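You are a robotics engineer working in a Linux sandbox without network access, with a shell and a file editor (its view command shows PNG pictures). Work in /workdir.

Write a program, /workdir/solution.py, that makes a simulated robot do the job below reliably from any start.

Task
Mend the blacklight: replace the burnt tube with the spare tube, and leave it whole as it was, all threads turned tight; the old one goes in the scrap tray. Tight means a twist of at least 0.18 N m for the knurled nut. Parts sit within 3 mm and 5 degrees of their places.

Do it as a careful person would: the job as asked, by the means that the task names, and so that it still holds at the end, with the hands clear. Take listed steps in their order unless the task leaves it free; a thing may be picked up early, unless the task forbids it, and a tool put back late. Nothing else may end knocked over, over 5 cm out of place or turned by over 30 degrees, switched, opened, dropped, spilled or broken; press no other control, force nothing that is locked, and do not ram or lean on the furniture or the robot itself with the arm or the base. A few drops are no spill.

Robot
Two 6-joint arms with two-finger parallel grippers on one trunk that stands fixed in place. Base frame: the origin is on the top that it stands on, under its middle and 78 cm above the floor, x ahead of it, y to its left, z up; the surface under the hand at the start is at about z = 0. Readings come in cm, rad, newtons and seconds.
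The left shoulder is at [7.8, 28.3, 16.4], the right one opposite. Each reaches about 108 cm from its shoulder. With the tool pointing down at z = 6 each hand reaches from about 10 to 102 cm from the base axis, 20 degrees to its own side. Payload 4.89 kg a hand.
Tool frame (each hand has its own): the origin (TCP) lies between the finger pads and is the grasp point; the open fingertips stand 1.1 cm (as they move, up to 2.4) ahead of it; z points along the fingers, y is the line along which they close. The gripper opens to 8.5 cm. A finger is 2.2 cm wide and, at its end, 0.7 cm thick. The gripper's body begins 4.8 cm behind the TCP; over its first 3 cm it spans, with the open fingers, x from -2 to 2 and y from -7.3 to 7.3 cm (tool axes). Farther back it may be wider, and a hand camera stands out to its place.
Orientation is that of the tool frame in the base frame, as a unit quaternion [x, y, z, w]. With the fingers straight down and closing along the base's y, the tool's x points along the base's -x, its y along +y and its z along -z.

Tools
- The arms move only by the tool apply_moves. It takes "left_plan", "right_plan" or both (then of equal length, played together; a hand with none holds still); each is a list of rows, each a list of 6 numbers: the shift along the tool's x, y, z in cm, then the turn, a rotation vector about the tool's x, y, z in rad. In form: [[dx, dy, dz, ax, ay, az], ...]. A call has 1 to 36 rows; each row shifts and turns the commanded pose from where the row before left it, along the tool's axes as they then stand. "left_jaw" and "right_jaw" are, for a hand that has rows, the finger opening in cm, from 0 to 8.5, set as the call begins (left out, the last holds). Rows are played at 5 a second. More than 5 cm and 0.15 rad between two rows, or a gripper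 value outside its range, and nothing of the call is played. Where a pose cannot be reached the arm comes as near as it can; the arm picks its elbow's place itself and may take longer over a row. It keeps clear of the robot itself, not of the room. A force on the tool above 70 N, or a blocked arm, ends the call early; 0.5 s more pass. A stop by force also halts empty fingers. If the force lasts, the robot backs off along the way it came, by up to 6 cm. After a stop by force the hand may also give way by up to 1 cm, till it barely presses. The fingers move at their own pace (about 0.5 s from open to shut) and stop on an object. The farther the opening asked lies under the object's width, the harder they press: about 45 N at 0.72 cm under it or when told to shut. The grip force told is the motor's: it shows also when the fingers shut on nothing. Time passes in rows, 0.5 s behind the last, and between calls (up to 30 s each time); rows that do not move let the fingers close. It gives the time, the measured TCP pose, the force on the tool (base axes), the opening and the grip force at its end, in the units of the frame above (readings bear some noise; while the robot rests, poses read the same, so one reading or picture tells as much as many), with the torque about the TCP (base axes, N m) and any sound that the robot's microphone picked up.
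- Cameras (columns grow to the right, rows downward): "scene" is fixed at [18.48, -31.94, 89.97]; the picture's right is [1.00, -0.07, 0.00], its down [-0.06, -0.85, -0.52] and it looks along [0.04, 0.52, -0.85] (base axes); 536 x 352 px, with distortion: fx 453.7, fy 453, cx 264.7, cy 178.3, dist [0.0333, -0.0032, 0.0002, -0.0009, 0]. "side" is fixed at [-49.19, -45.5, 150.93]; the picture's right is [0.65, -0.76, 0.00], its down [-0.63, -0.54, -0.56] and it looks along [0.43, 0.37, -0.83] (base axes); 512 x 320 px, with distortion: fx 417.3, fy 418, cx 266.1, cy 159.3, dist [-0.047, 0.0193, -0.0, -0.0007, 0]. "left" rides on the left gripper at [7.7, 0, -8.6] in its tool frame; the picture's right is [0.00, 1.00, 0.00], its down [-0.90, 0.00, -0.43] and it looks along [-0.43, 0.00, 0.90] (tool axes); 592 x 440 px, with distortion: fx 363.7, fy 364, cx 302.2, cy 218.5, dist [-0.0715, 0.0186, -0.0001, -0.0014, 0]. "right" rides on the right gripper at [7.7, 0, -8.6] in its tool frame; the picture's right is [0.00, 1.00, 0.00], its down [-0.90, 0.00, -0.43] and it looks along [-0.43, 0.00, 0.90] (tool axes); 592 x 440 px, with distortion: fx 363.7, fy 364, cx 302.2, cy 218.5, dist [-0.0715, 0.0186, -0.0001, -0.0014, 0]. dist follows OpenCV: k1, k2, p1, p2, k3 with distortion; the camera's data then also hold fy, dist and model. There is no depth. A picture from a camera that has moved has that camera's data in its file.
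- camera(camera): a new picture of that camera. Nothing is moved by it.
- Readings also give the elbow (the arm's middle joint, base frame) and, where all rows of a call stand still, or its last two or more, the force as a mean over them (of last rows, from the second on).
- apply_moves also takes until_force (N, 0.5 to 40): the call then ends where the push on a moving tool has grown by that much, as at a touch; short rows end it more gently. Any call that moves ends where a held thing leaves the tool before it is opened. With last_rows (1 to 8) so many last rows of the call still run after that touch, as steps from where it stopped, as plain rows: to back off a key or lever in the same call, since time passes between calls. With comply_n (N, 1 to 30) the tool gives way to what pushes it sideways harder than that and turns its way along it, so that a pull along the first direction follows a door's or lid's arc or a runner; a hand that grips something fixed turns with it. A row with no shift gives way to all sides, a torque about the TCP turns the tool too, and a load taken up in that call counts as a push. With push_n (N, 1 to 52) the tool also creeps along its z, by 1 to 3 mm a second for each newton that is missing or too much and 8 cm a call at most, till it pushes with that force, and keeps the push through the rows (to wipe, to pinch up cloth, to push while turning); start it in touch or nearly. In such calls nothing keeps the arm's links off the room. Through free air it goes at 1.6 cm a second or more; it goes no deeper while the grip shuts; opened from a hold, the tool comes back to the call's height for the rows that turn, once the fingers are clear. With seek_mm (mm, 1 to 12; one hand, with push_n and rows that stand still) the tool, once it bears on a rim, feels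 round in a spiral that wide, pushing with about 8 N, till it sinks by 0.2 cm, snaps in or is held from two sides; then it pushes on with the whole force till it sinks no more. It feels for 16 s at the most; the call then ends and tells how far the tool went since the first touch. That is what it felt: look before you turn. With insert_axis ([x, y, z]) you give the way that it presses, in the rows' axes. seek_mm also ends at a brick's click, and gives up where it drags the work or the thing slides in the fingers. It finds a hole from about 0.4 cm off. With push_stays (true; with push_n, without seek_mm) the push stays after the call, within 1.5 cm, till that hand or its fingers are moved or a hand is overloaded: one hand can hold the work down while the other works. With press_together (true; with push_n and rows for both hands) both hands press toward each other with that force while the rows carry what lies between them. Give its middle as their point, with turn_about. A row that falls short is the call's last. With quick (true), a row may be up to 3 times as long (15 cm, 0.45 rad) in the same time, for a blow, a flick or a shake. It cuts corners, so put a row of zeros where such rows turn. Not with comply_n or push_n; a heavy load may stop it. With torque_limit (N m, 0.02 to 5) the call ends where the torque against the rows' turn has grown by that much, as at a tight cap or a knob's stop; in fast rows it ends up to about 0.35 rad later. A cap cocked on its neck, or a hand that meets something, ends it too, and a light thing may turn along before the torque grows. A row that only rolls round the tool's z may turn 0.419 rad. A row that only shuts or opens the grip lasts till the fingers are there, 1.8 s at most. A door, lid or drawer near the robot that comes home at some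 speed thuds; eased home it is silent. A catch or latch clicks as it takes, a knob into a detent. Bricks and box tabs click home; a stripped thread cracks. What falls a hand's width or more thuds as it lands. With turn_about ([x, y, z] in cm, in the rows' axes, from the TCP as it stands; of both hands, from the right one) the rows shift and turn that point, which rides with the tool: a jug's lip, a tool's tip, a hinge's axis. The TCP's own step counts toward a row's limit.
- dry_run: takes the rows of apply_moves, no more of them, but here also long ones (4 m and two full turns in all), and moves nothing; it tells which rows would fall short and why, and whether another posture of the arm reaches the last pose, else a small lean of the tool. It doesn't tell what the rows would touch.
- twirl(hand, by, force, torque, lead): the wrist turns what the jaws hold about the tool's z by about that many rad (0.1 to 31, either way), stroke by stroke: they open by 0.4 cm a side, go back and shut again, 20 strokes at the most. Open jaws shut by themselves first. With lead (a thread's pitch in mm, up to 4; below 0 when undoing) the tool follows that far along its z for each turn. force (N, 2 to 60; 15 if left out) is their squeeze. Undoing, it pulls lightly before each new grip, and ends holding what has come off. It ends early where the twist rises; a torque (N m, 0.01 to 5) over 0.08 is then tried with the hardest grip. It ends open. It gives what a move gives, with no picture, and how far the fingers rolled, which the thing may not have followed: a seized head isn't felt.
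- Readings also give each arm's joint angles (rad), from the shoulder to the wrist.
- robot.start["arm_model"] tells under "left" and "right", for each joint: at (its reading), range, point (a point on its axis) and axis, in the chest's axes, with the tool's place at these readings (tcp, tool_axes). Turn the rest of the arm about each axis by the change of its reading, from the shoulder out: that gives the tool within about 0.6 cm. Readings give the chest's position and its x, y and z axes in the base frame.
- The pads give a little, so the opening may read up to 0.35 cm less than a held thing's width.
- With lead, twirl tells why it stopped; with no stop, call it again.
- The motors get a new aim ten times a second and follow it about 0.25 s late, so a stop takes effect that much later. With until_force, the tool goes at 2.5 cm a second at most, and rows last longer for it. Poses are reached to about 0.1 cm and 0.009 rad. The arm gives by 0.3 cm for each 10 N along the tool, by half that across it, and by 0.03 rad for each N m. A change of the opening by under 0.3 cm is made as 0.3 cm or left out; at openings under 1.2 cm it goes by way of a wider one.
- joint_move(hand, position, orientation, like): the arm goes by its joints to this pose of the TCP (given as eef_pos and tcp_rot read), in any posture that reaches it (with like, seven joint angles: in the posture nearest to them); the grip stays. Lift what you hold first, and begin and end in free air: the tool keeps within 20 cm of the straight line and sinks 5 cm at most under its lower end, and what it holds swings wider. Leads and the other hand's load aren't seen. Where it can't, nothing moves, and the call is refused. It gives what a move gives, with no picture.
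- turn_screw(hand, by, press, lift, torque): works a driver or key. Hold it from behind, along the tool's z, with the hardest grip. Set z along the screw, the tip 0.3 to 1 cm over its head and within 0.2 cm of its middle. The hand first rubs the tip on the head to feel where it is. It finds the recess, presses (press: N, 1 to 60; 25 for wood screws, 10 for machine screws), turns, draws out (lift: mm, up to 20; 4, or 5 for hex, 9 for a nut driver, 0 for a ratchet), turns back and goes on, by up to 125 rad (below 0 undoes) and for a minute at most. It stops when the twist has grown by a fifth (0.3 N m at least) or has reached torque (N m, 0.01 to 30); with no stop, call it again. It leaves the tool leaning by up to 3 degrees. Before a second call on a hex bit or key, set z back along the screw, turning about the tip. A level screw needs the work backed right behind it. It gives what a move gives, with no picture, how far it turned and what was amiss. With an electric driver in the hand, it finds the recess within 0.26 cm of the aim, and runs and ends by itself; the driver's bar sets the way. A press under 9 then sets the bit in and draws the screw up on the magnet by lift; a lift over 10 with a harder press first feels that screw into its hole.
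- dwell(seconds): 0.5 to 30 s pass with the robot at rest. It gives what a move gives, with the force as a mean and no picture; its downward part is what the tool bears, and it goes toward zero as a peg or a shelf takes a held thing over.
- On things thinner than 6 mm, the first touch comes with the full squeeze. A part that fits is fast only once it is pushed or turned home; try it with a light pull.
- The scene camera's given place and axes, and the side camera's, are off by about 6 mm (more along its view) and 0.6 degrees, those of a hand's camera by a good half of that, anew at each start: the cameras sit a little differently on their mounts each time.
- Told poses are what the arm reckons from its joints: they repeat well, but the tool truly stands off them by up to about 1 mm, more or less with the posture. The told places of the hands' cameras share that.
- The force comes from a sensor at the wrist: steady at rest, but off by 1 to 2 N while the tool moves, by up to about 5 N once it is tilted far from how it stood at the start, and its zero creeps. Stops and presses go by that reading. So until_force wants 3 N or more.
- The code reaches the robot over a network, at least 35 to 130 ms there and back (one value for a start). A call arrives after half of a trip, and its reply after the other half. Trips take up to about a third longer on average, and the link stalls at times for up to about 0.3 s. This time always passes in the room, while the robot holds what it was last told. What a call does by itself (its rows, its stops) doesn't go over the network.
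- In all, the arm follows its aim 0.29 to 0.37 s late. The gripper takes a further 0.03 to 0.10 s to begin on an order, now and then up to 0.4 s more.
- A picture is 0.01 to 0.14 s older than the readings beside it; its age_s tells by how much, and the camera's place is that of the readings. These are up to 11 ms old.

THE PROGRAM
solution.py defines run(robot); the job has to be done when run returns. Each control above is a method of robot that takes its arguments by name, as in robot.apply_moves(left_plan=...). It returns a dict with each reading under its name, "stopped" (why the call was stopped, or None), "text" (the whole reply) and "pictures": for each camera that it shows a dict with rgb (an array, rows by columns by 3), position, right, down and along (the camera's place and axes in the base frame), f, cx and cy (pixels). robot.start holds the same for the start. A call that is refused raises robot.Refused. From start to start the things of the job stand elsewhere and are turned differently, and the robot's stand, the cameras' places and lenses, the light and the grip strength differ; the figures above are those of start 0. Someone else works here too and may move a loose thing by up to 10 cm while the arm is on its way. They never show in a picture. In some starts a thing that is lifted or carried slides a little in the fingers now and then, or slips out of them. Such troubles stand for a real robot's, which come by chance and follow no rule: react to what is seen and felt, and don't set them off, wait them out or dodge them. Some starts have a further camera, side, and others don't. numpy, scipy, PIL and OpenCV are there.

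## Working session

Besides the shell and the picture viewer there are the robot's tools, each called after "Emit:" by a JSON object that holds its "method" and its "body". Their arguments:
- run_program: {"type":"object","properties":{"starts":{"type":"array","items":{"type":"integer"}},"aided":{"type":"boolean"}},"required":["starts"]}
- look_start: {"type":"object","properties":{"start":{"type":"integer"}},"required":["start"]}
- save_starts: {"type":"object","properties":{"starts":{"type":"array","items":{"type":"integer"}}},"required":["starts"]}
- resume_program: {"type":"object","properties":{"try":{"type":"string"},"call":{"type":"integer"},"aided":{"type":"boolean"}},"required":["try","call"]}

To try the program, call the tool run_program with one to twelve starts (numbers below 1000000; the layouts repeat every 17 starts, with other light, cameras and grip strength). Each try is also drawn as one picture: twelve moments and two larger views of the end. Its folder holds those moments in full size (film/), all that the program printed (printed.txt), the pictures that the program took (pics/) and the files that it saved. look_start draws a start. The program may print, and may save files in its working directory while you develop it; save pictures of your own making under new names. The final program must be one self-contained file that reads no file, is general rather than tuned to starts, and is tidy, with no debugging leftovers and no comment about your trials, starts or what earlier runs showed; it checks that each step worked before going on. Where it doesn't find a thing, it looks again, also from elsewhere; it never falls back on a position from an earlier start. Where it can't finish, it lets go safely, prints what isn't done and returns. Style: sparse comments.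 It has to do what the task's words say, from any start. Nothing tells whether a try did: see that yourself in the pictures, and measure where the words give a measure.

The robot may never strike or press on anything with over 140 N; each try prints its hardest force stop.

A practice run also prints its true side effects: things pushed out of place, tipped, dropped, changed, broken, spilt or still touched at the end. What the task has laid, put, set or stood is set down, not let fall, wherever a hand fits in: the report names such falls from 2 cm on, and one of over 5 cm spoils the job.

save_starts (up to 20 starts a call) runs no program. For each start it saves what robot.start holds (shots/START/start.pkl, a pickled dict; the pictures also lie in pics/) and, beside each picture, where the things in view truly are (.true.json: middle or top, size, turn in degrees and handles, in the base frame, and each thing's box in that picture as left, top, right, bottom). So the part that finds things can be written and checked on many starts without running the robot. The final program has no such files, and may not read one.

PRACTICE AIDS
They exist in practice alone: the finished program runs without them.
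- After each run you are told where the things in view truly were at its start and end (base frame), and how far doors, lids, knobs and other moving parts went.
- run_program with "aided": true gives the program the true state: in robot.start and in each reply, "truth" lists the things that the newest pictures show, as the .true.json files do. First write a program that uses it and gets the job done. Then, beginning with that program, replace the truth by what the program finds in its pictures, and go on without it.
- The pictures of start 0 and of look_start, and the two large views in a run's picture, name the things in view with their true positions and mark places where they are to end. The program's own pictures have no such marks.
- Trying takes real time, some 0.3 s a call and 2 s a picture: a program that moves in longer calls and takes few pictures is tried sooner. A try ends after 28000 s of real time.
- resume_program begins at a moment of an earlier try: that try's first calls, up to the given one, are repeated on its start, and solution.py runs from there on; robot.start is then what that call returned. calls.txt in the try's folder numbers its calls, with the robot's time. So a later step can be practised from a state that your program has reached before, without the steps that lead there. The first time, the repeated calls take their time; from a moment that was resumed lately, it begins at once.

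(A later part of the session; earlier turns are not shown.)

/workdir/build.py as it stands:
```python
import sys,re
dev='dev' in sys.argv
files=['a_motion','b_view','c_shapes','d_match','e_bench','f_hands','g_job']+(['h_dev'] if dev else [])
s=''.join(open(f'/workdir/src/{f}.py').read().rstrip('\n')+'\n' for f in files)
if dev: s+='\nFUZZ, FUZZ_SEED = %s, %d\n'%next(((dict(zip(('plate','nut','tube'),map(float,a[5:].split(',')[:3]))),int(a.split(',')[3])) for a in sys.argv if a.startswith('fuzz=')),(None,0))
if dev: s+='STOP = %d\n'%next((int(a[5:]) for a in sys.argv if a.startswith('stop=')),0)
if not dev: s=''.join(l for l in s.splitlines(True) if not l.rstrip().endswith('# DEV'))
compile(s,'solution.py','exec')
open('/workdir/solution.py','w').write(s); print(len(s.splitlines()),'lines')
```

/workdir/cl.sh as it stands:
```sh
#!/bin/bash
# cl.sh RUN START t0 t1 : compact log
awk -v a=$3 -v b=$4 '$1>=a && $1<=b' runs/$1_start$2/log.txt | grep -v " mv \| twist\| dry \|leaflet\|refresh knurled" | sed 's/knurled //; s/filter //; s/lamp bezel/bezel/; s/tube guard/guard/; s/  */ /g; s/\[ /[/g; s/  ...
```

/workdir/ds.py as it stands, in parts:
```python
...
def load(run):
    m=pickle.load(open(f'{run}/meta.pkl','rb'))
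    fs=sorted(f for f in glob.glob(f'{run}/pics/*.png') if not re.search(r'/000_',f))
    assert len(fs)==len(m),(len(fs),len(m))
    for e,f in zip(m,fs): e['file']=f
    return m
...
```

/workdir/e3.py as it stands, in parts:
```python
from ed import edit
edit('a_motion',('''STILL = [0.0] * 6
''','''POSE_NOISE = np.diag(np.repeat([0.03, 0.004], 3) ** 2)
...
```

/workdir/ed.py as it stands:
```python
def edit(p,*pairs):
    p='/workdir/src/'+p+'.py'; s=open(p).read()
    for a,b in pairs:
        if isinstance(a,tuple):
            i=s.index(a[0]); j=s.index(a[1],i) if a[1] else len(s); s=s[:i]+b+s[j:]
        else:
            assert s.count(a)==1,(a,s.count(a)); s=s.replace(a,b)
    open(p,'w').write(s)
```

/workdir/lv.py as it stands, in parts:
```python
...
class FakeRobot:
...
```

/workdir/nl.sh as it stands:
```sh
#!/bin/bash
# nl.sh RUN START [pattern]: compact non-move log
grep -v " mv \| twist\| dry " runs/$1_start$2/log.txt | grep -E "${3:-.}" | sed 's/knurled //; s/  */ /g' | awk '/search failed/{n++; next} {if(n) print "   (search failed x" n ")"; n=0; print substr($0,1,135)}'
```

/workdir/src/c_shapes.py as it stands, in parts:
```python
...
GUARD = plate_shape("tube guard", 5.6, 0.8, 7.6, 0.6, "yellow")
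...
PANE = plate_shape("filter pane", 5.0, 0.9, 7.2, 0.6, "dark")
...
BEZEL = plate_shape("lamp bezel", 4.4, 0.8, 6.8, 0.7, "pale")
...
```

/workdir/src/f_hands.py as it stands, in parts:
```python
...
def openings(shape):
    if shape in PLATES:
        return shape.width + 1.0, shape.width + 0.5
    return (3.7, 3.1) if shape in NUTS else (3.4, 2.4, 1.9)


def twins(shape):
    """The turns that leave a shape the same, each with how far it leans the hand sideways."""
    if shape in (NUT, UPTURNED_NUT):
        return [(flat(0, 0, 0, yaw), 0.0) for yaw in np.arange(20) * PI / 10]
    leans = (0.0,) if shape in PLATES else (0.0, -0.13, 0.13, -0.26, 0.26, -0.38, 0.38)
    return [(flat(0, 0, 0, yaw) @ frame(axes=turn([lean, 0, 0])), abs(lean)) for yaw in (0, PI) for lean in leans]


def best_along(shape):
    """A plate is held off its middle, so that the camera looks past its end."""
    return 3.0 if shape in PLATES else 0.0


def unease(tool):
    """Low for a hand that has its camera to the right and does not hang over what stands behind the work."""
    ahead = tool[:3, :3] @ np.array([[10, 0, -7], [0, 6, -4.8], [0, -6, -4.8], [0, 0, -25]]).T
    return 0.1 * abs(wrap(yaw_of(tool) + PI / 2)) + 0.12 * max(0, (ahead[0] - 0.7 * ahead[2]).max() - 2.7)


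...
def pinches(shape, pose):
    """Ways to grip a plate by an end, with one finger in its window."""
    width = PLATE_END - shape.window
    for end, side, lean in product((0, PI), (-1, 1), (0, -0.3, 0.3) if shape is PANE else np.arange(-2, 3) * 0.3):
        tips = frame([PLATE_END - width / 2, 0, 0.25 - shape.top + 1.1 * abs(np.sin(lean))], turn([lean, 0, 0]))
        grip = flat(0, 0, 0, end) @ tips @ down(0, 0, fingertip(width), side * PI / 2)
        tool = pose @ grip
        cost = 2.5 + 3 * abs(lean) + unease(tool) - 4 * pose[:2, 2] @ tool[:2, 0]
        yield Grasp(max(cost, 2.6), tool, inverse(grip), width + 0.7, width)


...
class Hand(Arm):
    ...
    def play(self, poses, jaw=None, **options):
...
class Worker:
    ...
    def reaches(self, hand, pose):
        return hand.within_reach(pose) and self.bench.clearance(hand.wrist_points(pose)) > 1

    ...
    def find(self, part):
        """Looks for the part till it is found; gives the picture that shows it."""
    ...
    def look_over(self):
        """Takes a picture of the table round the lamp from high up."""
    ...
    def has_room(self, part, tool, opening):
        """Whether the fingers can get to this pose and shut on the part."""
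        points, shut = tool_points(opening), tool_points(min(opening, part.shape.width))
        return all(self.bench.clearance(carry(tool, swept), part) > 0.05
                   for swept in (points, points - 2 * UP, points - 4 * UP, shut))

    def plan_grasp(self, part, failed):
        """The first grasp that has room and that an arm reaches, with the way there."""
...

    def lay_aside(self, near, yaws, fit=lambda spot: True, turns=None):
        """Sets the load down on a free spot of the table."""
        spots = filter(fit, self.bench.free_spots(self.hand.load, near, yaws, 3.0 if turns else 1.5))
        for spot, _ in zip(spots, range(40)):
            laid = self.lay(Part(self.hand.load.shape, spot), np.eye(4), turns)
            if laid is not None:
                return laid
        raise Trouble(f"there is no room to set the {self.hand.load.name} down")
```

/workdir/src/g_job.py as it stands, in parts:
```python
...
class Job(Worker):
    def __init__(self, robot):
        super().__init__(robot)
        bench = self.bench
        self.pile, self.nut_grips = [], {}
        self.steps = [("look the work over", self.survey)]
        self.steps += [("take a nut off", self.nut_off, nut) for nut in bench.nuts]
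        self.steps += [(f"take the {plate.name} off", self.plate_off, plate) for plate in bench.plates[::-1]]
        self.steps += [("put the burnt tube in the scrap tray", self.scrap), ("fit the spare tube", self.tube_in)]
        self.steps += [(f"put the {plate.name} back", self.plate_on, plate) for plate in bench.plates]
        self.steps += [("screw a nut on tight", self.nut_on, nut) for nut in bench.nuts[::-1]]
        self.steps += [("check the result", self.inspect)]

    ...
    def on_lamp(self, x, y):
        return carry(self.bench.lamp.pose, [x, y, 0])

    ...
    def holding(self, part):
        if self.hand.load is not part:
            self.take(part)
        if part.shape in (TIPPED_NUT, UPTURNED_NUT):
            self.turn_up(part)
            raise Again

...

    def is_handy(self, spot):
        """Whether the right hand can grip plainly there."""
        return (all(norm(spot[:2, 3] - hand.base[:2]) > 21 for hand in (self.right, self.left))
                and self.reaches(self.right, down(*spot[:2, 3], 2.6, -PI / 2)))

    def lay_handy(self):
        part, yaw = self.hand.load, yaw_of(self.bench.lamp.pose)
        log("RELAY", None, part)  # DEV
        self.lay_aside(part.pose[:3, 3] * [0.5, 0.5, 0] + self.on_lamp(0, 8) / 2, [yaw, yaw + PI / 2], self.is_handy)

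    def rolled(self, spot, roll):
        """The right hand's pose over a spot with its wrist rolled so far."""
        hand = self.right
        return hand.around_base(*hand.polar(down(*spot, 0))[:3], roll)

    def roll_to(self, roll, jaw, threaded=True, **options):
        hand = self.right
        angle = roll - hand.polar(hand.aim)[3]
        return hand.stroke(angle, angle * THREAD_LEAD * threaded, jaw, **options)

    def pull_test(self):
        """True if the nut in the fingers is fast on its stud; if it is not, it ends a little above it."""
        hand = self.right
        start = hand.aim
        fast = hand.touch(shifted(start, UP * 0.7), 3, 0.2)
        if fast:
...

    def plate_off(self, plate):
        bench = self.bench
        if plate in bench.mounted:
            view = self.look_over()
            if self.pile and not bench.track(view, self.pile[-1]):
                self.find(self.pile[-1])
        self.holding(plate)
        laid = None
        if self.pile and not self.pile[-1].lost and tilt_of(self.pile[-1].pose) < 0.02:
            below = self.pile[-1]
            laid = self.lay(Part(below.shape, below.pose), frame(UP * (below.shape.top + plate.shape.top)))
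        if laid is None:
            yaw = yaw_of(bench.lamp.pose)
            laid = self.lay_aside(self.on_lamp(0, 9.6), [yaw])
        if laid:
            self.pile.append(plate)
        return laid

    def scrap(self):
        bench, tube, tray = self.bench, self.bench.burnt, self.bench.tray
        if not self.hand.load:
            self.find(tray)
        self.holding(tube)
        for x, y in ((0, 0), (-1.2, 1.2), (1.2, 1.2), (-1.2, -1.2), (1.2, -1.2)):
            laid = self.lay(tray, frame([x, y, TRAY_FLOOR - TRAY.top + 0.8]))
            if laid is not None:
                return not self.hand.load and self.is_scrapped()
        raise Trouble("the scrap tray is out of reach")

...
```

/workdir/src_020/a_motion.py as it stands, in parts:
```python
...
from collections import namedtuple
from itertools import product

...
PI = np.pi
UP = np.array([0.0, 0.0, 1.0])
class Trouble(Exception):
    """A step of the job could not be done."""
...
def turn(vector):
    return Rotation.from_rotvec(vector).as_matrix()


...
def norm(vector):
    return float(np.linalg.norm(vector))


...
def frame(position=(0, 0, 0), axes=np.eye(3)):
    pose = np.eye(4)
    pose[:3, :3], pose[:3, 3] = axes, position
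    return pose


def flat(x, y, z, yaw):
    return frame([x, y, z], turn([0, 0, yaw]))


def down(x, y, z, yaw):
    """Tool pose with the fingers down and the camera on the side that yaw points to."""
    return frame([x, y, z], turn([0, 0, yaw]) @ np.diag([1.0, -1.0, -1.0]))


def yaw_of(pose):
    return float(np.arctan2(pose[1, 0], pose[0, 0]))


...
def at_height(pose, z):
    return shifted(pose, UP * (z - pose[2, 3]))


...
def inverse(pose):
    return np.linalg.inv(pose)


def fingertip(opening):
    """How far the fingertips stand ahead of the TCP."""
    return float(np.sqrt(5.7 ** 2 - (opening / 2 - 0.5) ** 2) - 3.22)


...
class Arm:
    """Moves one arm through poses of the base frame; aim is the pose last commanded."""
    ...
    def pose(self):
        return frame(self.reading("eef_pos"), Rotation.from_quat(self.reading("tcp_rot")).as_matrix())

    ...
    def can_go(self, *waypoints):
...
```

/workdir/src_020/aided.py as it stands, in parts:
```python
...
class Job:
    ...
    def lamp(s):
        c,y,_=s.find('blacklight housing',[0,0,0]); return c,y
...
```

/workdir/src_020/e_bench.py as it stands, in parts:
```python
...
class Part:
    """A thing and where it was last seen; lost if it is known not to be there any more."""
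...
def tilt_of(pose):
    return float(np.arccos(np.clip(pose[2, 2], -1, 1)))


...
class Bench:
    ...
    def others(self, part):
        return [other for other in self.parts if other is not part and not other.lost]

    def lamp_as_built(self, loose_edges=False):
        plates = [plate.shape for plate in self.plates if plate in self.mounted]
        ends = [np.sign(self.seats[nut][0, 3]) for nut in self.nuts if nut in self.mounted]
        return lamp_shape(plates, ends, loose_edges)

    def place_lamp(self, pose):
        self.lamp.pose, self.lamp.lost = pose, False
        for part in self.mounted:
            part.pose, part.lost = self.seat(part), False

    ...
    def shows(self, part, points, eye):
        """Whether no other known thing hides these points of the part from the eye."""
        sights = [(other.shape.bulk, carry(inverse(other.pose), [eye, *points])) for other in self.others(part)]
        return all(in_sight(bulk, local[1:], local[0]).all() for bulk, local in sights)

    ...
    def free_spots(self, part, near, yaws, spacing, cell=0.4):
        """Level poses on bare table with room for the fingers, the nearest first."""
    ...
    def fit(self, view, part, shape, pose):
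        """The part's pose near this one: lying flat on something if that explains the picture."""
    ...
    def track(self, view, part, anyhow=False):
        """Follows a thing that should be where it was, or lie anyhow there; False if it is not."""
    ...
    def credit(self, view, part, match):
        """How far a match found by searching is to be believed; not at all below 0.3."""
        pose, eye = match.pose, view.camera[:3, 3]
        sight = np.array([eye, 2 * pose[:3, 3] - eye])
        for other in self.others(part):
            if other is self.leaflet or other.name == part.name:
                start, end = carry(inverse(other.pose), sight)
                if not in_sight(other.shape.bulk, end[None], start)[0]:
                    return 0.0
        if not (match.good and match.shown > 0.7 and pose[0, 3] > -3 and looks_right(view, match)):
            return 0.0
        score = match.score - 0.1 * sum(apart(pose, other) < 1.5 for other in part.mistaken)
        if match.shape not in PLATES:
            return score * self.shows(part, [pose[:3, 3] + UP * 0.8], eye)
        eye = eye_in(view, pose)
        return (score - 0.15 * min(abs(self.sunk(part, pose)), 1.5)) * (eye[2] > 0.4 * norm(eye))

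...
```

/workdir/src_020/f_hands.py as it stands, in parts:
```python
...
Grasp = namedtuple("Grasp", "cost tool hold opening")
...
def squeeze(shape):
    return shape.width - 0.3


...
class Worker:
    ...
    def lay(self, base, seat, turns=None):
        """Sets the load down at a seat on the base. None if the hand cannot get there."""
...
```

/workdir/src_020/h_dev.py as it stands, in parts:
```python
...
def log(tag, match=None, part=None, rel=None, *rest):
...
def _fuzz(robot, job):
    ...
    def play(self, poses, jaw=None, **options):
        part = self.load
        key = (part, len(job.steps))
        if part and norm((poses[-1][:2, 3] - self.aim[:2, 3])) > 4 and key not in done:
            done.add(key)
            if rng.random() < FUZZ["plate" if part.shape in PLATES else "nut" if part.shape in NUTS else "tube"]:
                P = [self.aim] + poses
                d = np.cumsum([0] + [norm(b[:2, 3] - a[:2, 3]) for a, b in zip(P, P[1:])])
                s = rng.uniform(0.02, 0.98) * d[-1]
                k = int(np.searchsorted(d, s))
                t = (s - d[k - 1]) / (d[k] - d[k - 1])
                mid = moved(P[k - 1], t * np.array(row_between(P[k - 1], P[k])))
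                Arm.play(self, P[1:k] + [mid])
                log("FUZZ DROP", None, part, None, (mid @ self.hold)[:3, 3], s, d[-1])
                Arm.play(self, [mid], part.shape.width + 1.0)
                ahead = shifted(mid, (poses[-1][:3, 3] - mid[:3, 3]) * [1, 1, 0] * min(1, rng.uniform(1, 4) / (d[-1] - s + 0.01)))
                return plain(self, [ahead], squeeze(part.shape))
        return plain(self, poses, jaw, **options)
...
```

```bash
cd /workdir; python3 - <<'E'
from ed import edit
edit('f_hands',
('''        cost = 2.5 + 3 * abs(lean) + unease(tool) - 4 * pose[:2, 2] @ tool[:2, 0]
        yield Grasp(max(cost, 2.6), tool, inverse(grip), width + 0.7, width)
''','''        cost = 3 + 3 * abs(lean) + unease(tool) - 2 * pose[:2, 2] @ tool[:2, 0]
        yield Grasp(cost, tool, inverse(grip), width + 0.7, width)
'''),
(('    def lay_aside(self','        raise Trouble(f"there is no room'),'''    def lay_aside(self, near, yaws, fit, turns=None):
        """Sets the load down on a free spot of the table, if it can be on one that is fit."""
        part = self.hand.load
        for wanted in (fit, None):
            spots = self.bench.free_spots(part, near, yaws, 3.0 if turns else 1.5)
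            for spot in islice((spot for spot in spots if not wanted or wanted(spot)), 40):
                laid = self.lay(Part(part.shape, spot), np.eye(4), turns)
                if laid is not None:
                    return laid
'''),
('''there is no room to set the {self.hand.load.name} down''','''there is no room to set the {part.name} down'''),
)
edit('a_motion',("from itertools import product","from itertools import islice, product"))
edit('e_bench',("""            return score * self.shows(part, [pose[:3, 3] + UP * 0.8], eye)
""","""            return score * (part in (self.lamp, self.tray) or self.shows(part, [pose[:3, 3] + UP * 0.8], eye))
"""))
edit('g_job',
("self.pile, self.nut_grips = [], {}","self.nut_grips = {}"),
(('    def is_handy(self, spot):','    def rolled('),'''    def is_handy(self, spot):
        """Whether the right hand could grip the load plainly if it lay there."""
        part = self.hand.load
        depth = fingertip(part.shape.width) + 0.25 - part.shape.height / 2
        tools = [spot @ twin @ down(best_along(part.shape), 0, depth, 0) for twin, lean in twins(part.shape) if not lean]
        return (all(norm(spot[:2, 3] - hand.base[:2]) > 21 for hand in (self.right, self.left))
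                and any(self.reaches(self.right, tool) and self.has_room(part, tool, openings(part.shape)[-1] + 0.3)
                        for tool in tools))

    def lay_handy(self):
        """Sets the load down beside the lamp; a plate goes on the pile of the others."""
        bench, part = self.bench, self.hand.load
        log("LAY HANDY", None, part)  # DEV
        near, yaw = self.on_lamp(0, 9.6), yaw_of(bench.lamp.pose)
        if part not in bench.plates:
            near = (near + part.pose[:3, 3]) / 2
        elif below := bench.top_of_pile(part):
            seat = frame(UP * (below.shape.top + part.shape.top))
            if tilt_of(below.pose) < 0.02 and self.is_handy(below.pose @ seat):
                laid = self.lay(Part(below.shape, below.pose), seat)
                if laid is not None:
                    return laid
        return self.lay_aside(near, yaw + np.arange(4) * PI / 4, self.is_handy)

'''),
(('    def plate_off(self, plate):','    def scrap('),'''    def plate_off(self, plate):
        bench = self.bench
        if plate in bench.mounted:
            view, below = self.look_over(), bench.top_of_pile(plate)
            if below and not bench.track(view, below):
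                self.find(below)
        self.holding(plate)
        return self.lay_handy()

'''))
edit('e_bench',('''    def lamp_as_built(''','''    def top_of_pile(self, part):
        loose = [plate for plate in self.plates if plate in self.others(part) and plate not in self.mounted]
        return max(loose, key=lambda plate: plate.pose[2, 3], default=None)

    def lamp_as_built('''))
edit('h_dev',("return plain(self, [ahead], squeeze(part.shape))","return plain(self, [ahead], held - SQUEEZE)"),
("Arm.play(self, [mid], part.shape.width + 1.0)","held = self.opening\n                Arm.play(self, [mid], held + 1.0)"))
E
python3 --version; grep -n "pile" src/[a-h]_*.py
```

```text
Python 3.13.15
src/e_bench.py:107:    def top_of_pile(self, part):
src/e_bench.py:247:        """Follows the loose things that a fallen or dragged part may have pushed; a pile moves as one."""
src/e_bench.py:257:            pile = [part for part in loose if norm(part.pose[:2, 3] - top.pose[:2, 3]) < 1]
src/e_bench.py:261:            for part in pile:
src/g_job.py:118:        """Sets the load down beside the lamp; a plate goes on the pile of the others."""
src/g_job.py:124:        elif below := bench.top_of_pile(part):
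src/g_job.py:189:            view, below = self.look_over(), bench.top_of_pile(plate)
```

```bash
cd /workdir; python3 - <<'E'
from ed import edit
edit('e_bench',("        for yaw in yaws:\n            along, across","        for rank, yaw in enumerate(yaws):\n            along, across"),
("spots += [(norm(spot[:2] - near[:2]), *spot[:2], yaw)","spots += [(norm(spot[:2] - near[:2]) + 1.5 * rank, *spot[:2], yaw)"))
edit('g_job',("yaw + np.arange(4) * PI / 4, self.is_handy","yaw + np.array([0, 2, 1, 3]) * PI / 4, self.is_handy"))
E
cat > t41.py <<'E'
from t30 import *
import json,time
Arm.can_go.__globals__["log_dry"]=lambda *a:None
for k in range(17):
    n={}
    for f in glob.glob(f'shots/{k}/pics/*.true.json'):
        x=json.load(open(f)); x=x if isinstance(x,list) else x.get('things',x.get('truth',x))
        for t in x: n[t['name']]=t
    P=lambda t: flat(*t['centre'],np.radians(t['yaw']))
    w=Job(FakeRobot()); b=w.bench; w.use=lambda h: setattr(w,'hand',h); w.right.aim=down(25,0,42,0); w.left.aim=down(28,22,40,0)
    L=at_height(P(n['tube guard']),0)
    if L[1,0]>0: L=L@flat(0,0,0,PI)
    b.place_lamp(L); b.spare.pose,b.spare.lost=P(n['spare tube']),False
    if 'leaflet' in n: b.leaflet.pose,b.leaflet.lost=at_height(P(n['leaflet']),0),False
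    out=[]
    for p in b.nuts: b.mounted.discard(p); p.lost=True
    for p in b.plates[::-1]:
        b.mounted.discard(p); b.lamp.shape=b.lamp_as_built() if 0 else b.lamp.shape
        z={BEZEL:.4,PANE:1.25,GUARD:2.1}[p.shape]
        for y,zz,roll in ((6.0,1.1,-0.2),(5.6,1.6,0.3),(4.9,2.7,-0.8)):
            p.pose=b.lamp.pose@frame([0,y,zz],turn([roll,0,0])); w.hand=w.right
            g,_=w.plan_grasp(p,[]); out.append(f'{"P" if g.width<4 else "s"}{g.cost:.1f}{w.hand.name[0]}' if g else 'NONE')
        p.pose=b.lamp.pose@frame([0,9.6,z]); w.hand=w.right; w.hand.load=p; out.append('H' if w.is_handy(p.pose) else 'nothandy'); w.hand.load=None
    print(k,L[:2,3].round(),*out)
E
time python3 t41.py
```

```text
0 [18. 20.] P3.4r P3.5r P3.8r H P3.4r P3.5r P3.8r H P4.6r P2.6r P3.8r H
1 [13.  5.] P3.4r P3.5r P3.8r H P3.4r P3.5r P3.8r H P4.6r P2.6r P3.8r H
2 [18.  5.] P3.4r P3.5r P3.8r H P3.4r P3.5r P3.8r H P4.6r P2.6r P3.8r H
3 [18.  0.] P3.4r P3.5r P3.8r H P3.4r P3.5r P3.8r H P4.6r P2.6r P3.8r H
4 [18.  0.] P3.4r P3.5r P4.2r H P3.4r P3.5r NONE H P4.6r P2.6r P4.2r H
5 [13.  5.] P3.4r P3.5r P4.2r H P3.4r P3.5r NONE H P4.6r P2.6r P4.2r H
6 [13. 15.] P3.4r P3.5r P3.5r H P3.4r P3.5r P3.5r H P4.6r P2.6r P3.5r H
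7 [13.  0.] P3.4r P3.5r P3.8r H P3.4r P3.5r P3.8r H P4.6r P2.6r P3.8r H
8 [18. 15.] P3.4r P3.5r P4.2r H P3.4r P3.5r P5.3r H P4.6r P2.6r P4.2r H
9 [13.  5.] P3.4r P3.5r P4.2r H P3.4r P3.5r NONE H P4.6r P2.6r P4.2r H
10 [13. 15.] P3.4r P3.5r P4.2r H P3.4r P3.5r NONE H P4.6r P2.6r P4.2r H
11 [18.  0.] P3.4r P3.5r P4.2r H P3.4r P3.5r P5.3r H P4.6r P2.6r P4.2r H
12 [18.  0.] P3.4r P3.5r P3.8r H P3.4r P3.5r P3.8r H P4.6r P2.6r P3.8r H
13 [ 18. -10.] P3.4r P3.5r P4.2r H P3.4r P3.5r P5.3r H P4.6r P2.6r P4.2r H
14 [18. 10.] P3.4r P3.5r P3.8r H P3.4r P3.5r P3.8r H P4.6r P2.6r P3.8r H
15 [ 18. -10.] P3.4r P3.5r P4.2r H P3.4r P3.5r NONE H P4.6r P2.6r P4.2r H
16 [13.  0.] P3.4r P3.5r P3.8r H P3.4r P3.5r P3.8r H P4.6r P2.6r P3.8r H
real	0m6.445s
user	0m6.288s
sys	0m0.146s
```

```bash
cd /workdir; python3 build.py dev fuzz=0.25,0.2,0.3,5
```

```text
1997 lines
```

Emit:
{"method": "run_program", "body": {"starts": [12,14,2,6,0,9,8,15], "aided": true}}

```text
start 12: the program ran to its end; ended at 1148 s after 734 calls; force stops 0; side effects: none; picture: runs/021_start12/film.png
truly, at the start (base frame, cm): tube guard middle [18.0, 0.0, 5.0], turned -90.0 degrees; filter pane middle [18.0, 0.0, 5.8], turned -90.0 degrees; lamp bezel middle [18.0, 0.0, 6.7], turned -90.0 degrees; spare tube middle [17.1, 25.2, 0.8], turned -42.0 degrees; knurled nut middle [18.0, 9.0, 7.9], turned -90.0 degrees; knurled nut middle [18.0, -9.0, 7.9], turned -90.0 degrees; scrap top [25.0, -29.0, 0.4], turned -90.0 degrees; leaflet middle [45.3, -0.3, 13.3], turned -84.0 degrees; scrap tray middle [25.0, -29.0, 1.3], turned -90.0 degrees
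truly, at the end (base frame, cm): tube guard middle [18.0, -0.3, 5.0], turned -90.0 degrees; filter pane middle [18.0, -0.2, 5.8], turned -90.0 degrees; lamp bezel middle [18.0, -0.3, 6.7], turned -90.0 degrees; spare tube middle [18.1, -0.2, 3.3], turned -90.0 degrees; knurled nut middle [18.0, 8.7, 7.9], turned -19.0 degrees; knurled nut middle [18.0, -9.3, 7.9], turned 10.0 degrees; burnt tube middle [26.0, -28.3, 1.2], turned -90.0 degrees; scrap top [25.0, -29.0, 0.4], turned -90.0 degrees; scrap tray middle [25.0, -29.0, 1.3], turned -90.0 degrees; blacklight housing middle [18.0, -0.3, 3.9], turned -90.0 degrees; leaflet middle [45.3, -0.3, 13.3], turned -84.0 degrees
The blacklight is mended and the burnt tube lies in the scrap tray.

start 14: the program ran to its end; ended at 728 s after 429 calls; force stops 0; side effects: none; picture: runs/021_start14/film.png
truly, at the start (base frame, cm): tube guard middle [18.0, 10.0, 5.0], turned -90.0 degrees; filter pane middle [18.0, 10.0, 5.8], turned -90.0 degrees; lamp bezel middle [18.0, 10.0, 6.7], turned -90.0 degrees; spare tube middle [25.8, 34.9, 1.3], turned -8.0 degrees; knurled nut middle [18.0, 19.0, 7.9], turned -90.0 degrees; knurled nut middle [18.0, 1.0, 7.9], turned -90.0 degrees; scrap top [25.0, -19.0, 0.4], turned -90.0 degrees; leaflet middle [44.5, 10.2, 13.3], turned -93.0 degrees
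truly, at the end (base frame, cm): tube guard middle [18.1, 9.8, 5.0], turned -91.0 degrees; filter pane middle [18.0, 9.8, 5.8], turned -90.0 degrees; lamp bezel middle [18.0, 9.8, 6.7], turned -90.0 degrees; spare tube middle [18.0, 9.8, 3.2], turned 90.0 degrees; knurled nut middle [18.1, 18.8, 7.9], turned -136.0 degrees; knurled nut middle [17.9, 0.8, 7.9], turned -36.0 degrees; burnt tube middle [25.0, -18.2, 1.2], turned -90.0 degrees; scrap top [25.0, -19.0, 0.4], turned -90.0 degrees; scrap tray middle [25.0, -19.0, 1.3], turned -90.0 degrees; blacklight housing middle [18.0, 9.8, 3.9], turned -91.0 degrees; leaflet middle [44.5, 10.2, 13.3], turned -93.0 degrees
The blacklight is mended and the burnt tube lies in the scrap tray.

start 2: the program ran to its end; ended at 907 s after 472 calls; force stops 0; side effects: none; picture: runs/021_start2/film.png
truly, at the start (base frame, cm): tube guard middle [18.0, 5.0, 5.0], turned -90.0 degrees; filter pane middle [18.0, 5.0, 5.8], turned -90.0 degrees; lamp bezel middle [18.0, 5.0, 6.7], turned -90.0 degrees; spare tube middle [16.4, 29.8, 0.8], turned 141.0 degrees; knurled nut middle [18.0, 14.0, 7.9], turned -90.0 degrees; knurled nut middle [18.0, -4.0, 7.9], turned -90.0 degrees; scrap top [25.0, -24.0, 0.4], turned -90.0 degrees; leaflet middle [44.1, 11.7, 13.3], turned -90.0 degrees
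truly, at the end (base frame, cm): tube guard middle [20.3, 4.9, 7.4], turned -93.0 degrees; filter pane middle [27.9, 4.8, 1.3], turned -92.0 degrees; lamp bezel middle [27.8, 4.9, 0.4], turned -93.0 degrees; spare tube middle [17.9, 5.0, 3.2], turned 90.0 degrees; knurled nut middle [25.5, 20.0, 0.8], turned -147.0 degrees; knurled nut middle [26.3, -9.3, 0.8], turned 98.0 degrees; burnt tube middle [25.0, -24.1, 1.2], turned -89.0 degrees; scrap top [25.0, -24.0, 0.4], turned -90.0 degrees; tube cradle middle [24.9, 37.2, 1.1], turned -97.0 degrees; leaflet middle [44.3, 11.7, 13.3], turned -90.0 degrees
Stopped, because the tube guard was not found. Not done: put the tube guard back; put the filter pane back; put the lamp bezel back; screw a nut on tight; screw a nut on tight; check the result.

start 6: the program ran to its end; ended at 863 s after 511 calls; force stops 0; side effects: none; picture: runs/021_start6/film.png
truly, at the start (base frame, cm): tube guard middle [13.0, 15.0, 5.0], turned -90.0 degrees; filter pane middle [13.0, 15.0, 5.8], turned -90.0 degrees; lamp bezel middle [13.0, 15.0, 6.7], turned -90.0 degrees; spare tube middle [25.7, 51.0, 0.8], turned -88.0 degrees; knurled nut middle [13.0, 24.0, 7.9], turned -90.0 degrees; knurled nut middle [13.0, 6.0, 7.9], turned -90.0 degrees; scrap top [20.0, -14.0, 0.4], turned -90.0 degrees
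truly, at the end (base frame, cm): tube guard middle [12.8, 14.9, 5.0], turned -91.0 degrees; filter pane middle [12.8, 14.9, 5.8], turned -91.0 degrees; lamp bezel middle [12.8, 14.9, 6.7], turned -91.0 degrees; spare tube middle [12.8, 14.9, 3.2], turned -91.0 degrees; knurled nut middle [13.0, 23.9, 7.9], turned -19.0 degrees; knurled nut middle [12.7, 5.9, 7.9], turned -34.0 degrees; burnt tube middle [20.0, -13.6, 1.2], turned -90.0 degrees; scrap top [20.0, -14.0, 0.4], turned -90.0 degrees; scrap tray middle [20.0, -14.0, 1.3], turned -90.0 degrees; leaflet middle [38.9, 10.2, 13.3], turned -84.0 degrees; blacklight housing middle [12.8, 14.9, 3.9], turned -91.0 degrees
The blacklight is mended and the burnt tube lies in the scrap tray.

start 0: the program ran to its end; ended at 762 s after 454 calls; force stops 0; side effects: none; picture: runs/021_start0/film.png
truly, at the start (base frame, cm): tube guard middle [18.0, 20.0, 5.0], turned -90.0 degrees; filter pane middle [18.0, 20.0, 5.8], turned -90.0 degrees; lamp bezel middle [18.0, 20.0, 6.7], turned -90.0 degrees; spare tube middle [23.5, 55.5, 1.2], turned -169.0 degrees; knurled nut middle [18.0, 29.0, 7.9], turned -90.0 degrees; knurled nut middle [18.0, 11.0, 7.9], turned -90.0 degrees; scrap top [25.0, -9.0, 0.4], turned -90.0 degrees; leaflet middle [43.5, 17.7, 13.3], turned -95.0 degrees; blacklight housing middle [18.0, 20.0, 3.9], turned -90.0 degrees; tube cradle middle [17.1, 56.2, 1.1], turned -128.0 degrees; scrap tray middle [25.0, -9.0, 1.3], turned -90.0 degrees
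truly, at the end (base frame, cm): tube guard middle [18.1, 20.0, 5.0], turned -91.0 degrees; filter pane middle [18.1, 20.0, 5.8], turned -90.0 degrees; lamp bezel middle [18.1, 20.0, 6.7], turned -90.0 degrees; spare tube middle [18.1, 20.0, 3.2], turned -90.0 degrees; knurled nut middle [18.2, 29.0, 7.9], turned -20.0 degrees; knurled nut middle [18.0, 11.0, 7.9], turned 122.0 degrees; burnt tube middle [25.1, -9.0, 1.2], turned -90.0 degrees; scrap top [25.0, -9.0, 0.4], turned -90.0 degrees; scrap tray middle [25.0, -9.0, 1.3], turned -90.0 degrees; leaflet middle [43.5, 17.7, 13.3], turned -95.0 degrees; blacklight housing middle [18.1, 20.0, 3.9], turned -91.0 degrees
The blacklight is mended and the burnt tube lies in the scrap tray.

start 9: the program ran to its end; ended at 793 s after 609 calls; force stops 0; side effects: none; picture: runs/021_start9/film.png
truly, at the start (base frame, cm): tube guard middle [13.0, 5.0, 5.0], turned -90.0 degrees; filter pane middle [13.0, 5.0, 5.8], turned -90.0 degrees; lamp bezel middle [13.0, 5.0, 6.7], turned -90.0 degrees; spare tube middle [9.3, 29.6, 0.8], turned -13.0 degrees; knurled nut middle [13.0, 14.0, 7.9], turned -90.0 degrees; knurled nut middle [13.0, -4.0, 7.9], turned -90.0 degrees; scrap top [20.0, -24.0, 0.4], turned -90.0 degrees; leaflet middle [37.4, 7.4, 13.3], turned -93.0 degrees; tube cradle middle [21.0, 33.0, 1.1], turned -90.0 degrees
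truly, at the end (base frame, cm): tube guard middle [13.1, 5.1, 5.0], turned -90.0 degrees; filter pane middle [13.1, 5.1, 5.8], turned -90.0 degrees; lamp bezel middle [13.1, 5.1, 6.7], turned -90.0 degrees; spare tube middle [13.1, 5.1, 3.2], turned 90.0 degrees; knurled nut middle [13.1, 14.1, 7.9], turned -23.0 degrees; knurled nut middle [13.1, -3.9, 7.9], turned -94.0 degrees; burnt tube middle [20.0, -24.1, 1.2], turned -90.0 degrees; scrap top [20.0, -24.0, 0.4], turned -90.0 degrees; scrap tray middle [20.0, -24.0, 1.3], turned -90.0 degrees; blacklight housing middle [13.1, 5.1, 3.9], turned -90.0 degrees; leaflet middle [37.4, 7.4, 13.3], turned -93.0 degrees
The blacklight is mended and the burnt tube lies in the scrap tray.

start 8: the program ran to its end; ended at 893 s after 865 calls; force stops 0; side effects: none; picture: runs/021_start8/film.png
truly, at the start (base frame, cm): tube guard middle [18.0, 15.0, 5.0], turned -90.0 degrees; filter pane middle [18.0, 15.0, 5.8], turned -90.0 degrees; lamp bezel middle [18.0, 15.0, 6.7], turned -90.0 degrees; spare tube middle [18.5, 43.0, 0.8], turned 81.0 degrees; knurled nut middle [18.0, 24.0, 7.9], turned -90.0 degrees; knurled nut middle [18.0, 6.0, 7.9], turned -90.0 degrees; scrap top [25.0, -14.0, 0.4], turned -90.0 degrees; leaflet middle [43.6, 15.2, 13.3], turned -93.0 degrees; scrap tray middle [25.0, -14.0, 1.3], turned -90.0 degrees; tube cradle middle [26.0, 43.0, 1.1], turned -90.0 degrees; blacklight housing middle [18.0, 15.0, 3.9], turned -90.0 degrees
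truly, at the end (base frame, cm): tube guard middle [17.9, 14.8, 5.0], turned -90.0 degrees; filter pane middle [18.0, 14.9, 5.8], turned -90.0 degrees; lamp bezel middle [18.0, 14.8, 6.7], turned 90.0 degrees; spare tube middle [18.0, 14.8, 3.2], turned 90.0 degrees; knurled nut middle [18.0, 23.8, 7.9], turned 86.0 degrees; knurled nut middle [17.9, 5.8, 7.9], turned -36.0 degrees; burnt tube middle [25.0, -13.8, 1.2], turned -90.0 degrees; scrap top [25.0, -14.0, 0.4], turned -90.0 degrees; scrap tray middle [25.0, -14.0, 1.3], turned -90.0 degrees; leaflet middle [43.6, 15.2, 13.3], turned -93.0 degrees; blacklight housing middle [18.0, 14.8, 3.9], turned -90.0 degrees
The blacklight is mended and the burnt tube lies in the scrap tray.

start 15: the program ran to its end; ended at 1220 s after 548 calls; force stops 0; side effects: none; picture: runs/021_start15/film.png
truly, at the start (base frame, cm): tube guard middle [18.0, -10.0, 5.0], turned -90.0 degrees; filter pane middle [18.0, -10.0, 5.8], turned -90.0 degrees; lamp bezel middle [18.0, -10.0, 6.7], turned -90.0 degrees; spare tube middle [10.7, 8.5, 0.8], turned 120.0 degrees; knurled nut middle [18.0, -1.0, 7.9], turned -90.0 degrees; knurled nut middle [18.0, -19.0, 7.9], turned -90.0 degrees; scrap top [25.0, -39.0, 0.4], turned -90.0 degrees; leaflet middle [42.2, -13.7, 13.3], turned -91.0 degrees; blacklight housing middle [18.0, -10.0, 3.9], turned -90.0 degrees
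truly, at the end (base frame, cm): tube guard middle [18.0, -10.0, 5.0], turned -90.0 degrees; filter pane middle [18.0, -9.9, 5.8], turned -90.0 degrees; lamp bezel middle [17.9, -10.0, 6.7], turned 90.0 degrees; spare tube middle [17.9, -10.0, 3.2], turned 90.0 degrees; knurled nut middle [17.9, -1.0, 7.9], turned -36.0 degrees; knurled nut middle [25.0, -28.6, 3.4], turned 67.0 degrees; burnt tube middle [25.2, -37.6, 1.2], turned -91.0 degrees; scrap top [25.0, -39.0, 0.4], turned -90.0 degrees; leaflet middle [42.2, -13.7, 13.3], turned -91.0 degrees; blacklight housing middle [17.9, -10.0, 3.9], turned -90.0 degrees
Stopped, because the knurled nut could not be gripped. Not done: screw a nut on tight; check the result.
```

```bash
cd /workdir; for s in 12 14 6 0 9 8; do echo == $s; ./nl.sh 021 $s "FUZZ|SLIP|NO GRASP|DRAG|MISSED|CAUGHT|grasp (tube guard|filter|lamp bezel).* (3\.[0-9]+|4\.100) \[" | cut -c1-100; done
```

```text
== 12
 106.8 FUZZ DROP nut [19.53 -9.67 9.51] 1.672 16.605
 111.8 SLIP
 186.9 NO GRASP nut
 389.0 FUZZ DROP filter pane [23.8 -0.17 9.15] 5.580 9.625
 393.6 SLIP
 396.2 grasp filter pane right 3.240 3.700 [-0. -8.7 2.19]
 413.2 MISSED filter pane
 414.8 grasp filter pane right 3.213 3.700 [-0. 8.7 2.19]
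 424.9 MISSED filter pane
 426.4 grasp filter pane right 3.160 3.700 [-0. -8.7 2.19]
 436.5 MISSED filter pane
 438.1 grasp filter pane right 3.442 3.700 [-0. 8.7 2.19]
 456.3 MISSED filter pane
 457.8 grasp filter pane right 3.184 3.700 [-0. -8.7 2.19]
 471.8 MISSED filter pane
 473.3 grasp filter pane right 3.435 3.700 [-0. -8.7 2.19]
 486.9 MISSED filter pane
 488.5 grasp filter pane right 3.277 3.700 [-0. -8.7 2.19]
 502.0 MISSED filter pane
 503.6 grasp filter pane right 3.292 3.700 [-0. -8.7 2.19]
 512.7 MISSED filter pane
 514.3 grasp filter pane right 3.251 3.700 [-0. 8.7 2.19]
 524.5 MISSED filter pane
 526.1 grasp filter pane right 3.438 3.700 [-0. 8.7 2.19]
 539.6 MISSED filter pane
 541.2 grasp filter pane right 3.195 3.700 [-0. -8.7 2.19]
 555.0 MISSED filter pane
 556.5 grasp filter pane right 3.995 3.700 [-0.04 8.7 2.51]
 594.3 FUZZ DROP tube guard [24.68 -0.12 9.1 ] 6.488 9.564
 598.8 SLIP
 601.5 grasp tube guard right 2.770 3.300 [-0. 8.9 2.27]
 619.4 grasp tube guard right 2.749 3.300 [-0. -8.9 2.27]
 634.9 grasp tube guard right 3.569 3.300 [-0. -8.9 2.27]
 704.9 FUZZ DROP spare tube [17.81 8.53 9.51] 16.593 25.504
 709.6 SLIP
 794.9 FUZZ DROP tube guard [18.54 -0.36 9.1 ] 9.236 9.611
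 799.7 SLIP
 802.3 grasp tube guard right 4.306 3.300 [-0.27 -8.9 2.81]
 817.7 SLIP
 820.1 grasp tube guard right 3.901 3.300 [-0.05 -8.9 2.59]
 831.1 grasp tube guard right 4.241 3.300 [-0.27 -8.9 2.81]
 911.1 FUZZ DROP lamp bezel [21.21 -0.25 9.12] 6.790 9.839
 916.0 SLIP
 918.7 grasp lamp bezel right 3.158 4.100 [-0. -8.5 2.2]
== 14
 241.2 FUZZ DROP filter pane [24.86 9.57 9.22] 6.938 9.380
 245.9 SLIP
 249.6 grasp filter pane right 3.177 3.700 [-0. -8.7 2.19]
 266.0 MISSED filter pane
 267.6 grasp filter pane right 3.198 3.700 [-0. 8.7 2.19]
 277.7 MISSED filter pane
 279.3 grasp filter pane right 3.435 3.700 [-0. 8.7 2.19]
 290.3 MISSED filter pane
 291.9 grasp filter pane right 3.439 3.700 [-0. -8.7 2.19]
 306.8 MISSED filter pane
 308.4 grasp filter pane right 4.011 3.700 [-0.04 8.7 2.51]
 473.5 FUZZ DROP lamp bezel [24.85 9.68 9.21] 2.533 9.431
 478.9 SLIP
 481.7 grasp lamp bezel right 3.163 4.100 [-0. 8.5 2.2]
== 6
 256.3 FUZZ DROP nut [19.06 27.9 9.5 ] 7.352 9.685
 263.0 SLIP
 307.9 FUZZ DROP lamp bezel [19.98 14.82 9.15] 7.074 9.693
 312.6 SLIP
 315.2 grasp lamp bezel right 3.153 4.100 [-0. -8.5 2.2]
 381.4 FUZZ DROP tube guard [13.77 14.83 9.2 ] 0.816 9.449
 386.3 SLIP
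 388.9 grasp tube guard right 4.279 3.300 [-0.27 -8.9 2.81]
 399.9 grasp tube guard right 4.267 3.300 [-0.27 -8.9 2.81]
 407.5 grasp tube guard right 6.495 3.300 [0.27 8.9 2.81]
 500.6 MISSED spare tube
== 0
 103.2 FUZZ DROP nut [16.64 4.59 9.5 ] 6.651 6.850
 108.9 SLIP
 413.9 FUZZ DROP tube guard [21.77 20.06 9.13] 6.480 10.188
 419.5 SLIP
 422.1 grasp tube guard right 4.163 3.300 [-0.27 -8.9 2.81]
 602.6 FUZZ DROP nut [17.45 8.3 9.5 ] 4.021 6.834
 608.4 SLIP
== 9
 234.8 FUZZ DROP filter pane [19.74 4.8 9.16] 6.533 9.394
 239.1 SLIP
 241.7 grasp filter pane right 3.191 3.700 [-0. -8.7 2.19]
 257.5 MISSED filter pane
 259.0 grasp filter pane right 3.215 3.700 [-0. 8.7 2.19]
 268.6 MISSED filter pane
 270.1 grasp filter pane right 3.436 3.700 [-0. 8.7 2.19]
 284.4 MISSED filter pane
 285.9 grasp filter pane right 3.440 3.700 [-0. 8.7 2.19]
 294.9 MISSED filter pane
 296.4 grasp filter pane right 3.445 3.700 [-0. -8.7 2.19]
 306.0 MISSED filter pane
 307.5 grasp filter pane right 3.984 3.700 [-0.04 8.7 2.51]
 415.3 FUZZ DROP spare tube [10.44 26.46 4.9 ] 0.688 6.559
 419.3 SLIP
 492.7 FUZZ DROP tube guard [21.49 4.88 9.14] 1.197 9.556
 497.5 SLIP
 537.8 FUZZ DROP filter pane [17.84 4.88 9.16] 4.896 9.573
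 542.3 SLIP
== 8
 209.4 FUZZ DROP lamp bezel [21.11 14.83 9.25] 3.157 9.458
 212.9 SLIP
 215.6 grasp lamp bezel right 3.358 4.100 [-0. 8.5 2.2]
 285.0 FUZZ DROP tube guard [26.66 14.88 9.11] 8.746 9.394
 289.6 SLIP
 521.2 SLIP
 550.4 CAUGHT tube guard
 593.0 FUZZ DROP lamp bezel [25.7 14.91 9.2 ] 1.583 9.324
 596.6 SLIP
 599.2 grasp lamp bezel right 3.158 4.100 [-0. 8.5 2.2]
 654.6 FUZZ DROP nut [19.37 24.99 9.5 ] 7.761 9.585
 660.4 SLIP
```

```bash
cd /workdir; ./cl.sh 021 2 0 9999 | tail -14; echo; ./cl.sh 021 15 0 9999 | tail -50
```

```text
 568.8 hold spare tube #80 ok e0.60 at [17.91 5.13 5.5] y-90.1 t0.4 ERR [-0.09 0.03 -0.1] -0.1 tt2 rel [0.03 0.0
 568.8 lamp blacklight #80 ok e0.92 at [17.88 4.94 0.] y-90.0 t0.0 ERR [-0.02 -0.06 0.] 0.0 tt0
 570.9 hold spare tube #81 ok e0.68 at [17.89 4.91 5.54] y-90.0 t0.4 ERR [-0.01 0.01 -0.06] -0.0 tt2 rel [0.06 0
 570.9 lamp blacklight #81 ok e0.92 at [17.9 4.91 0.] y-90.0 t0.0 ERR [0. -0.09 0.] 0.0 tt0
 582.7 snapped spare tube True 2.599
 586.6 lamp blacklight #82 ok e0.91 at [17.91 4.98 0.] y-90.0 t0.0 ERR [0.01 -0.02 0.] 0.0 tt0
 586.6 seated? spare tube #82 ok e0.73 at [17.9 4.96 3.42] y-89.7 t0.3 ERR [0. -0.04 0.22] 0.3 tt0 rel [0.02 -0.
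 586.6 STEP put the guard back
 586.6 grasp guard right 0.004 6.600 [-3. -0. 1.85]
 589.3 track guard #83 ok e0.73 at [27.87 4.74 2.1] y-92.4 t0.0 ERR [-0.13 0.04 0.] 0.6 tt0
 596.0 hold guard #84 ok e0.67 at [27.76 4.71 4.33] y-92.5 t0.0 ERR [-0.04 0.01 -0.07] 0.5 tt0 rel [-2.97 0.09 1
 598.6 SLIP
   (search failed x30)
 899.6 TROUBLE the guard was not found

 739.8 track burnt tube #101 ok e0.59 at [25.09 -37.46 1.2] y89.6 t0.0 ERR [-0.11 0.14 0.] 0.6 tt50
 739.8 NO GRASP nut
 762.9 search nut/U #103 ok e0.67 at [25.62 -28.58 1.2] y0.0 t0.0 ERR [0.62 0.02 -2.2] -0.0 tt0
 762.9 track scrap tray #103 BAD e0.60 at [24.64 -38.53 1.3] y90.0 t0.0 ERR [-0.36 0.47 0.] 0.0 tt0
   (search failed x1)
 762.9 track burnt tube #103 ok e0.58 at [25.11 -37.48 1.2] y89.5 t0.0 ERR [-0.09 0.12 0.] 0.5 tt50
 762.9 NO GRASP nut
 785.5 search nut/U #105 ok e0.69 at [25.58 -28.59 1.2] y0.0 t0.0 ERR [0.58 0.01 -2.2] -0.0 tt0
 785.5 track scrap tray #105 BAD e0.57 at [24.63 -38.56 1.3] y90.0 t0.0 ERR [-0.37 0.44 0.] 0.0 tt0
   (search failed x1)
 785.5 track burnt tube #105 ok e0.61 at [25.08 -37.47 1.2] y89.3 t0.0 ERR [-0.12 0.13 0.] 0.3 tt50
 785.5 NO GRASP nut
   (search failed x2)
 834.8 search nut/T #109 ok e0.50 at [24.24 -29.67 1.24] y-13.1 t43.0 ERR [-0.76 -1.07 -2.16] -0.0 tt0
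 834.8 track scrap tray #109 ok e0.67 at [24.99 -37.97 1.3] y90.1 t0.0
 834.8 track burnt tube #109 ok e0.56 at [24.92 -37.55 1.2] y90.4 t0.0 ERR [-0.28 0.05 0.] 1.4 tt50
 834.8 NO GRASP nut
   (search failed x2)
 882.2 search nut/T #113 ok e0.48 at [24.26 -29.69 1.23] y1.0 t43.0 ERR [-0.74 -1.09 -2.17] -0.0 tt0
 882.2 track scrap tray #113 ok e0.63 at [25.02 -37.92 1.3] y90.0 t0.0
 882.2 track burnt tube #113 ok e0.48 at [24.83 -37.8 0.8] y90.8 t0.0 ERR [-0.37 -0.2 -0.4] 1.8 tt50
 882.2 NO GRASP nut
   (search failed x13)
1097.0 search nut/U #128 ok e0.69 at [25.7 -28.51 1.2] y0.0 t0.0 ERR [0.7 0.09 -2.2] -0.0 tt0
1097.0 track scrap tray #128 BAD e0.55 at [25.05 -38.59 1.3] y89.9 t0.0 ERR [0.05 0.41 0.] -0.1 tt0
   (search failed x1)
1097.0 track burnt tube #128 ok e0.57 at [24.97 -37.47 1.2] y90.5 t0.0 ERR [-0.23 0.13 0.] 1.5 tt50
1097.0 NO GRASP nut
1119.0 search nut/U #130 ok e0.62 at [25.6 -28.62 1.2] y0.0 t0.0 ERR [0.6 -0.02 -2.2] -0.0 tt0
1119.0 track scrap tray #130 BAD e0.54 at [24.91 -38.6 1.3] y90.1 t0.0 ERR [-0.09 0.4 0.] 0.1 tt0
   (search failed x1)
1119.0 track burnt tube #130 ok e0.59 at [25.07 -37.49 1.2] y89.8 t0.0 ERR [-0.13 0.11 0.] 0.8 tt50
1119.0 NO GRASP nut
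1141.7 search nut/U #132 ok e0.67 at [25.6 -28.58 1.2] y0.0 t0.0 ERR [0.6 0.02 -2.2] -0.0 tt0
1141.7 track scrap tray #132 BAD e0.58 at [25.07 -38.55 1.3] y89.7 t0.0 ERR [0.07 0.45 0.] -0.3 tt0
   (search failed x1)
1141.7 track burnt tube #132 ok e0.56 at [25.09 -37.46 1.2] y89.5 t0.0 ERR [-0.11 0.14 0.] 0.5 tt50
1141.7 NO GRASP nut
1164.0 search nut/U #134 ok e0.68 at [25.6 -28.58 1.2] y0.0 t0.0 ERR [0.6 0.02 -2.2] -0.0 tt0
1164.0 track scrap tray #134 BAD e0.57 at [24.9 -38.57 1.3] y90.0 t0.0 ERR [-0.1 0.43 0.] -0.0 tt0
   (search failed x1)
1164.0 track burnt tube #134 ok e0.59 at [25.09 -37.48 1.2] y89.5 t0.0 ERR [-0.11 0.12 0.] 0.5 tt50
1164.0 NO GRASP nut
   (search failed x1)
1198.5 search nut/U #137 ok e0.73 at [25.5 -28.57 1.2] y0.0 t0.0 ERR [0.5 0.03 -2.2] -0.0 tt0
1198.5 track scrap tray #137 BAD e0.52 at [24.89 -38.55 1.3] y90.2 t0.0 ERR [-0.11 0.45 0.] 0.2 tt0
   (search failed x1)
1198.5 track burnt tube #137 ok e0.58 at [25.11 -37.49 1.2] y89.2 t0.0 ERR [-0.09 0.11 0.] 0.2 tt50
1198.5 NO GRASP nut
1217.3 TROUBLE the nut could not be gripped
```

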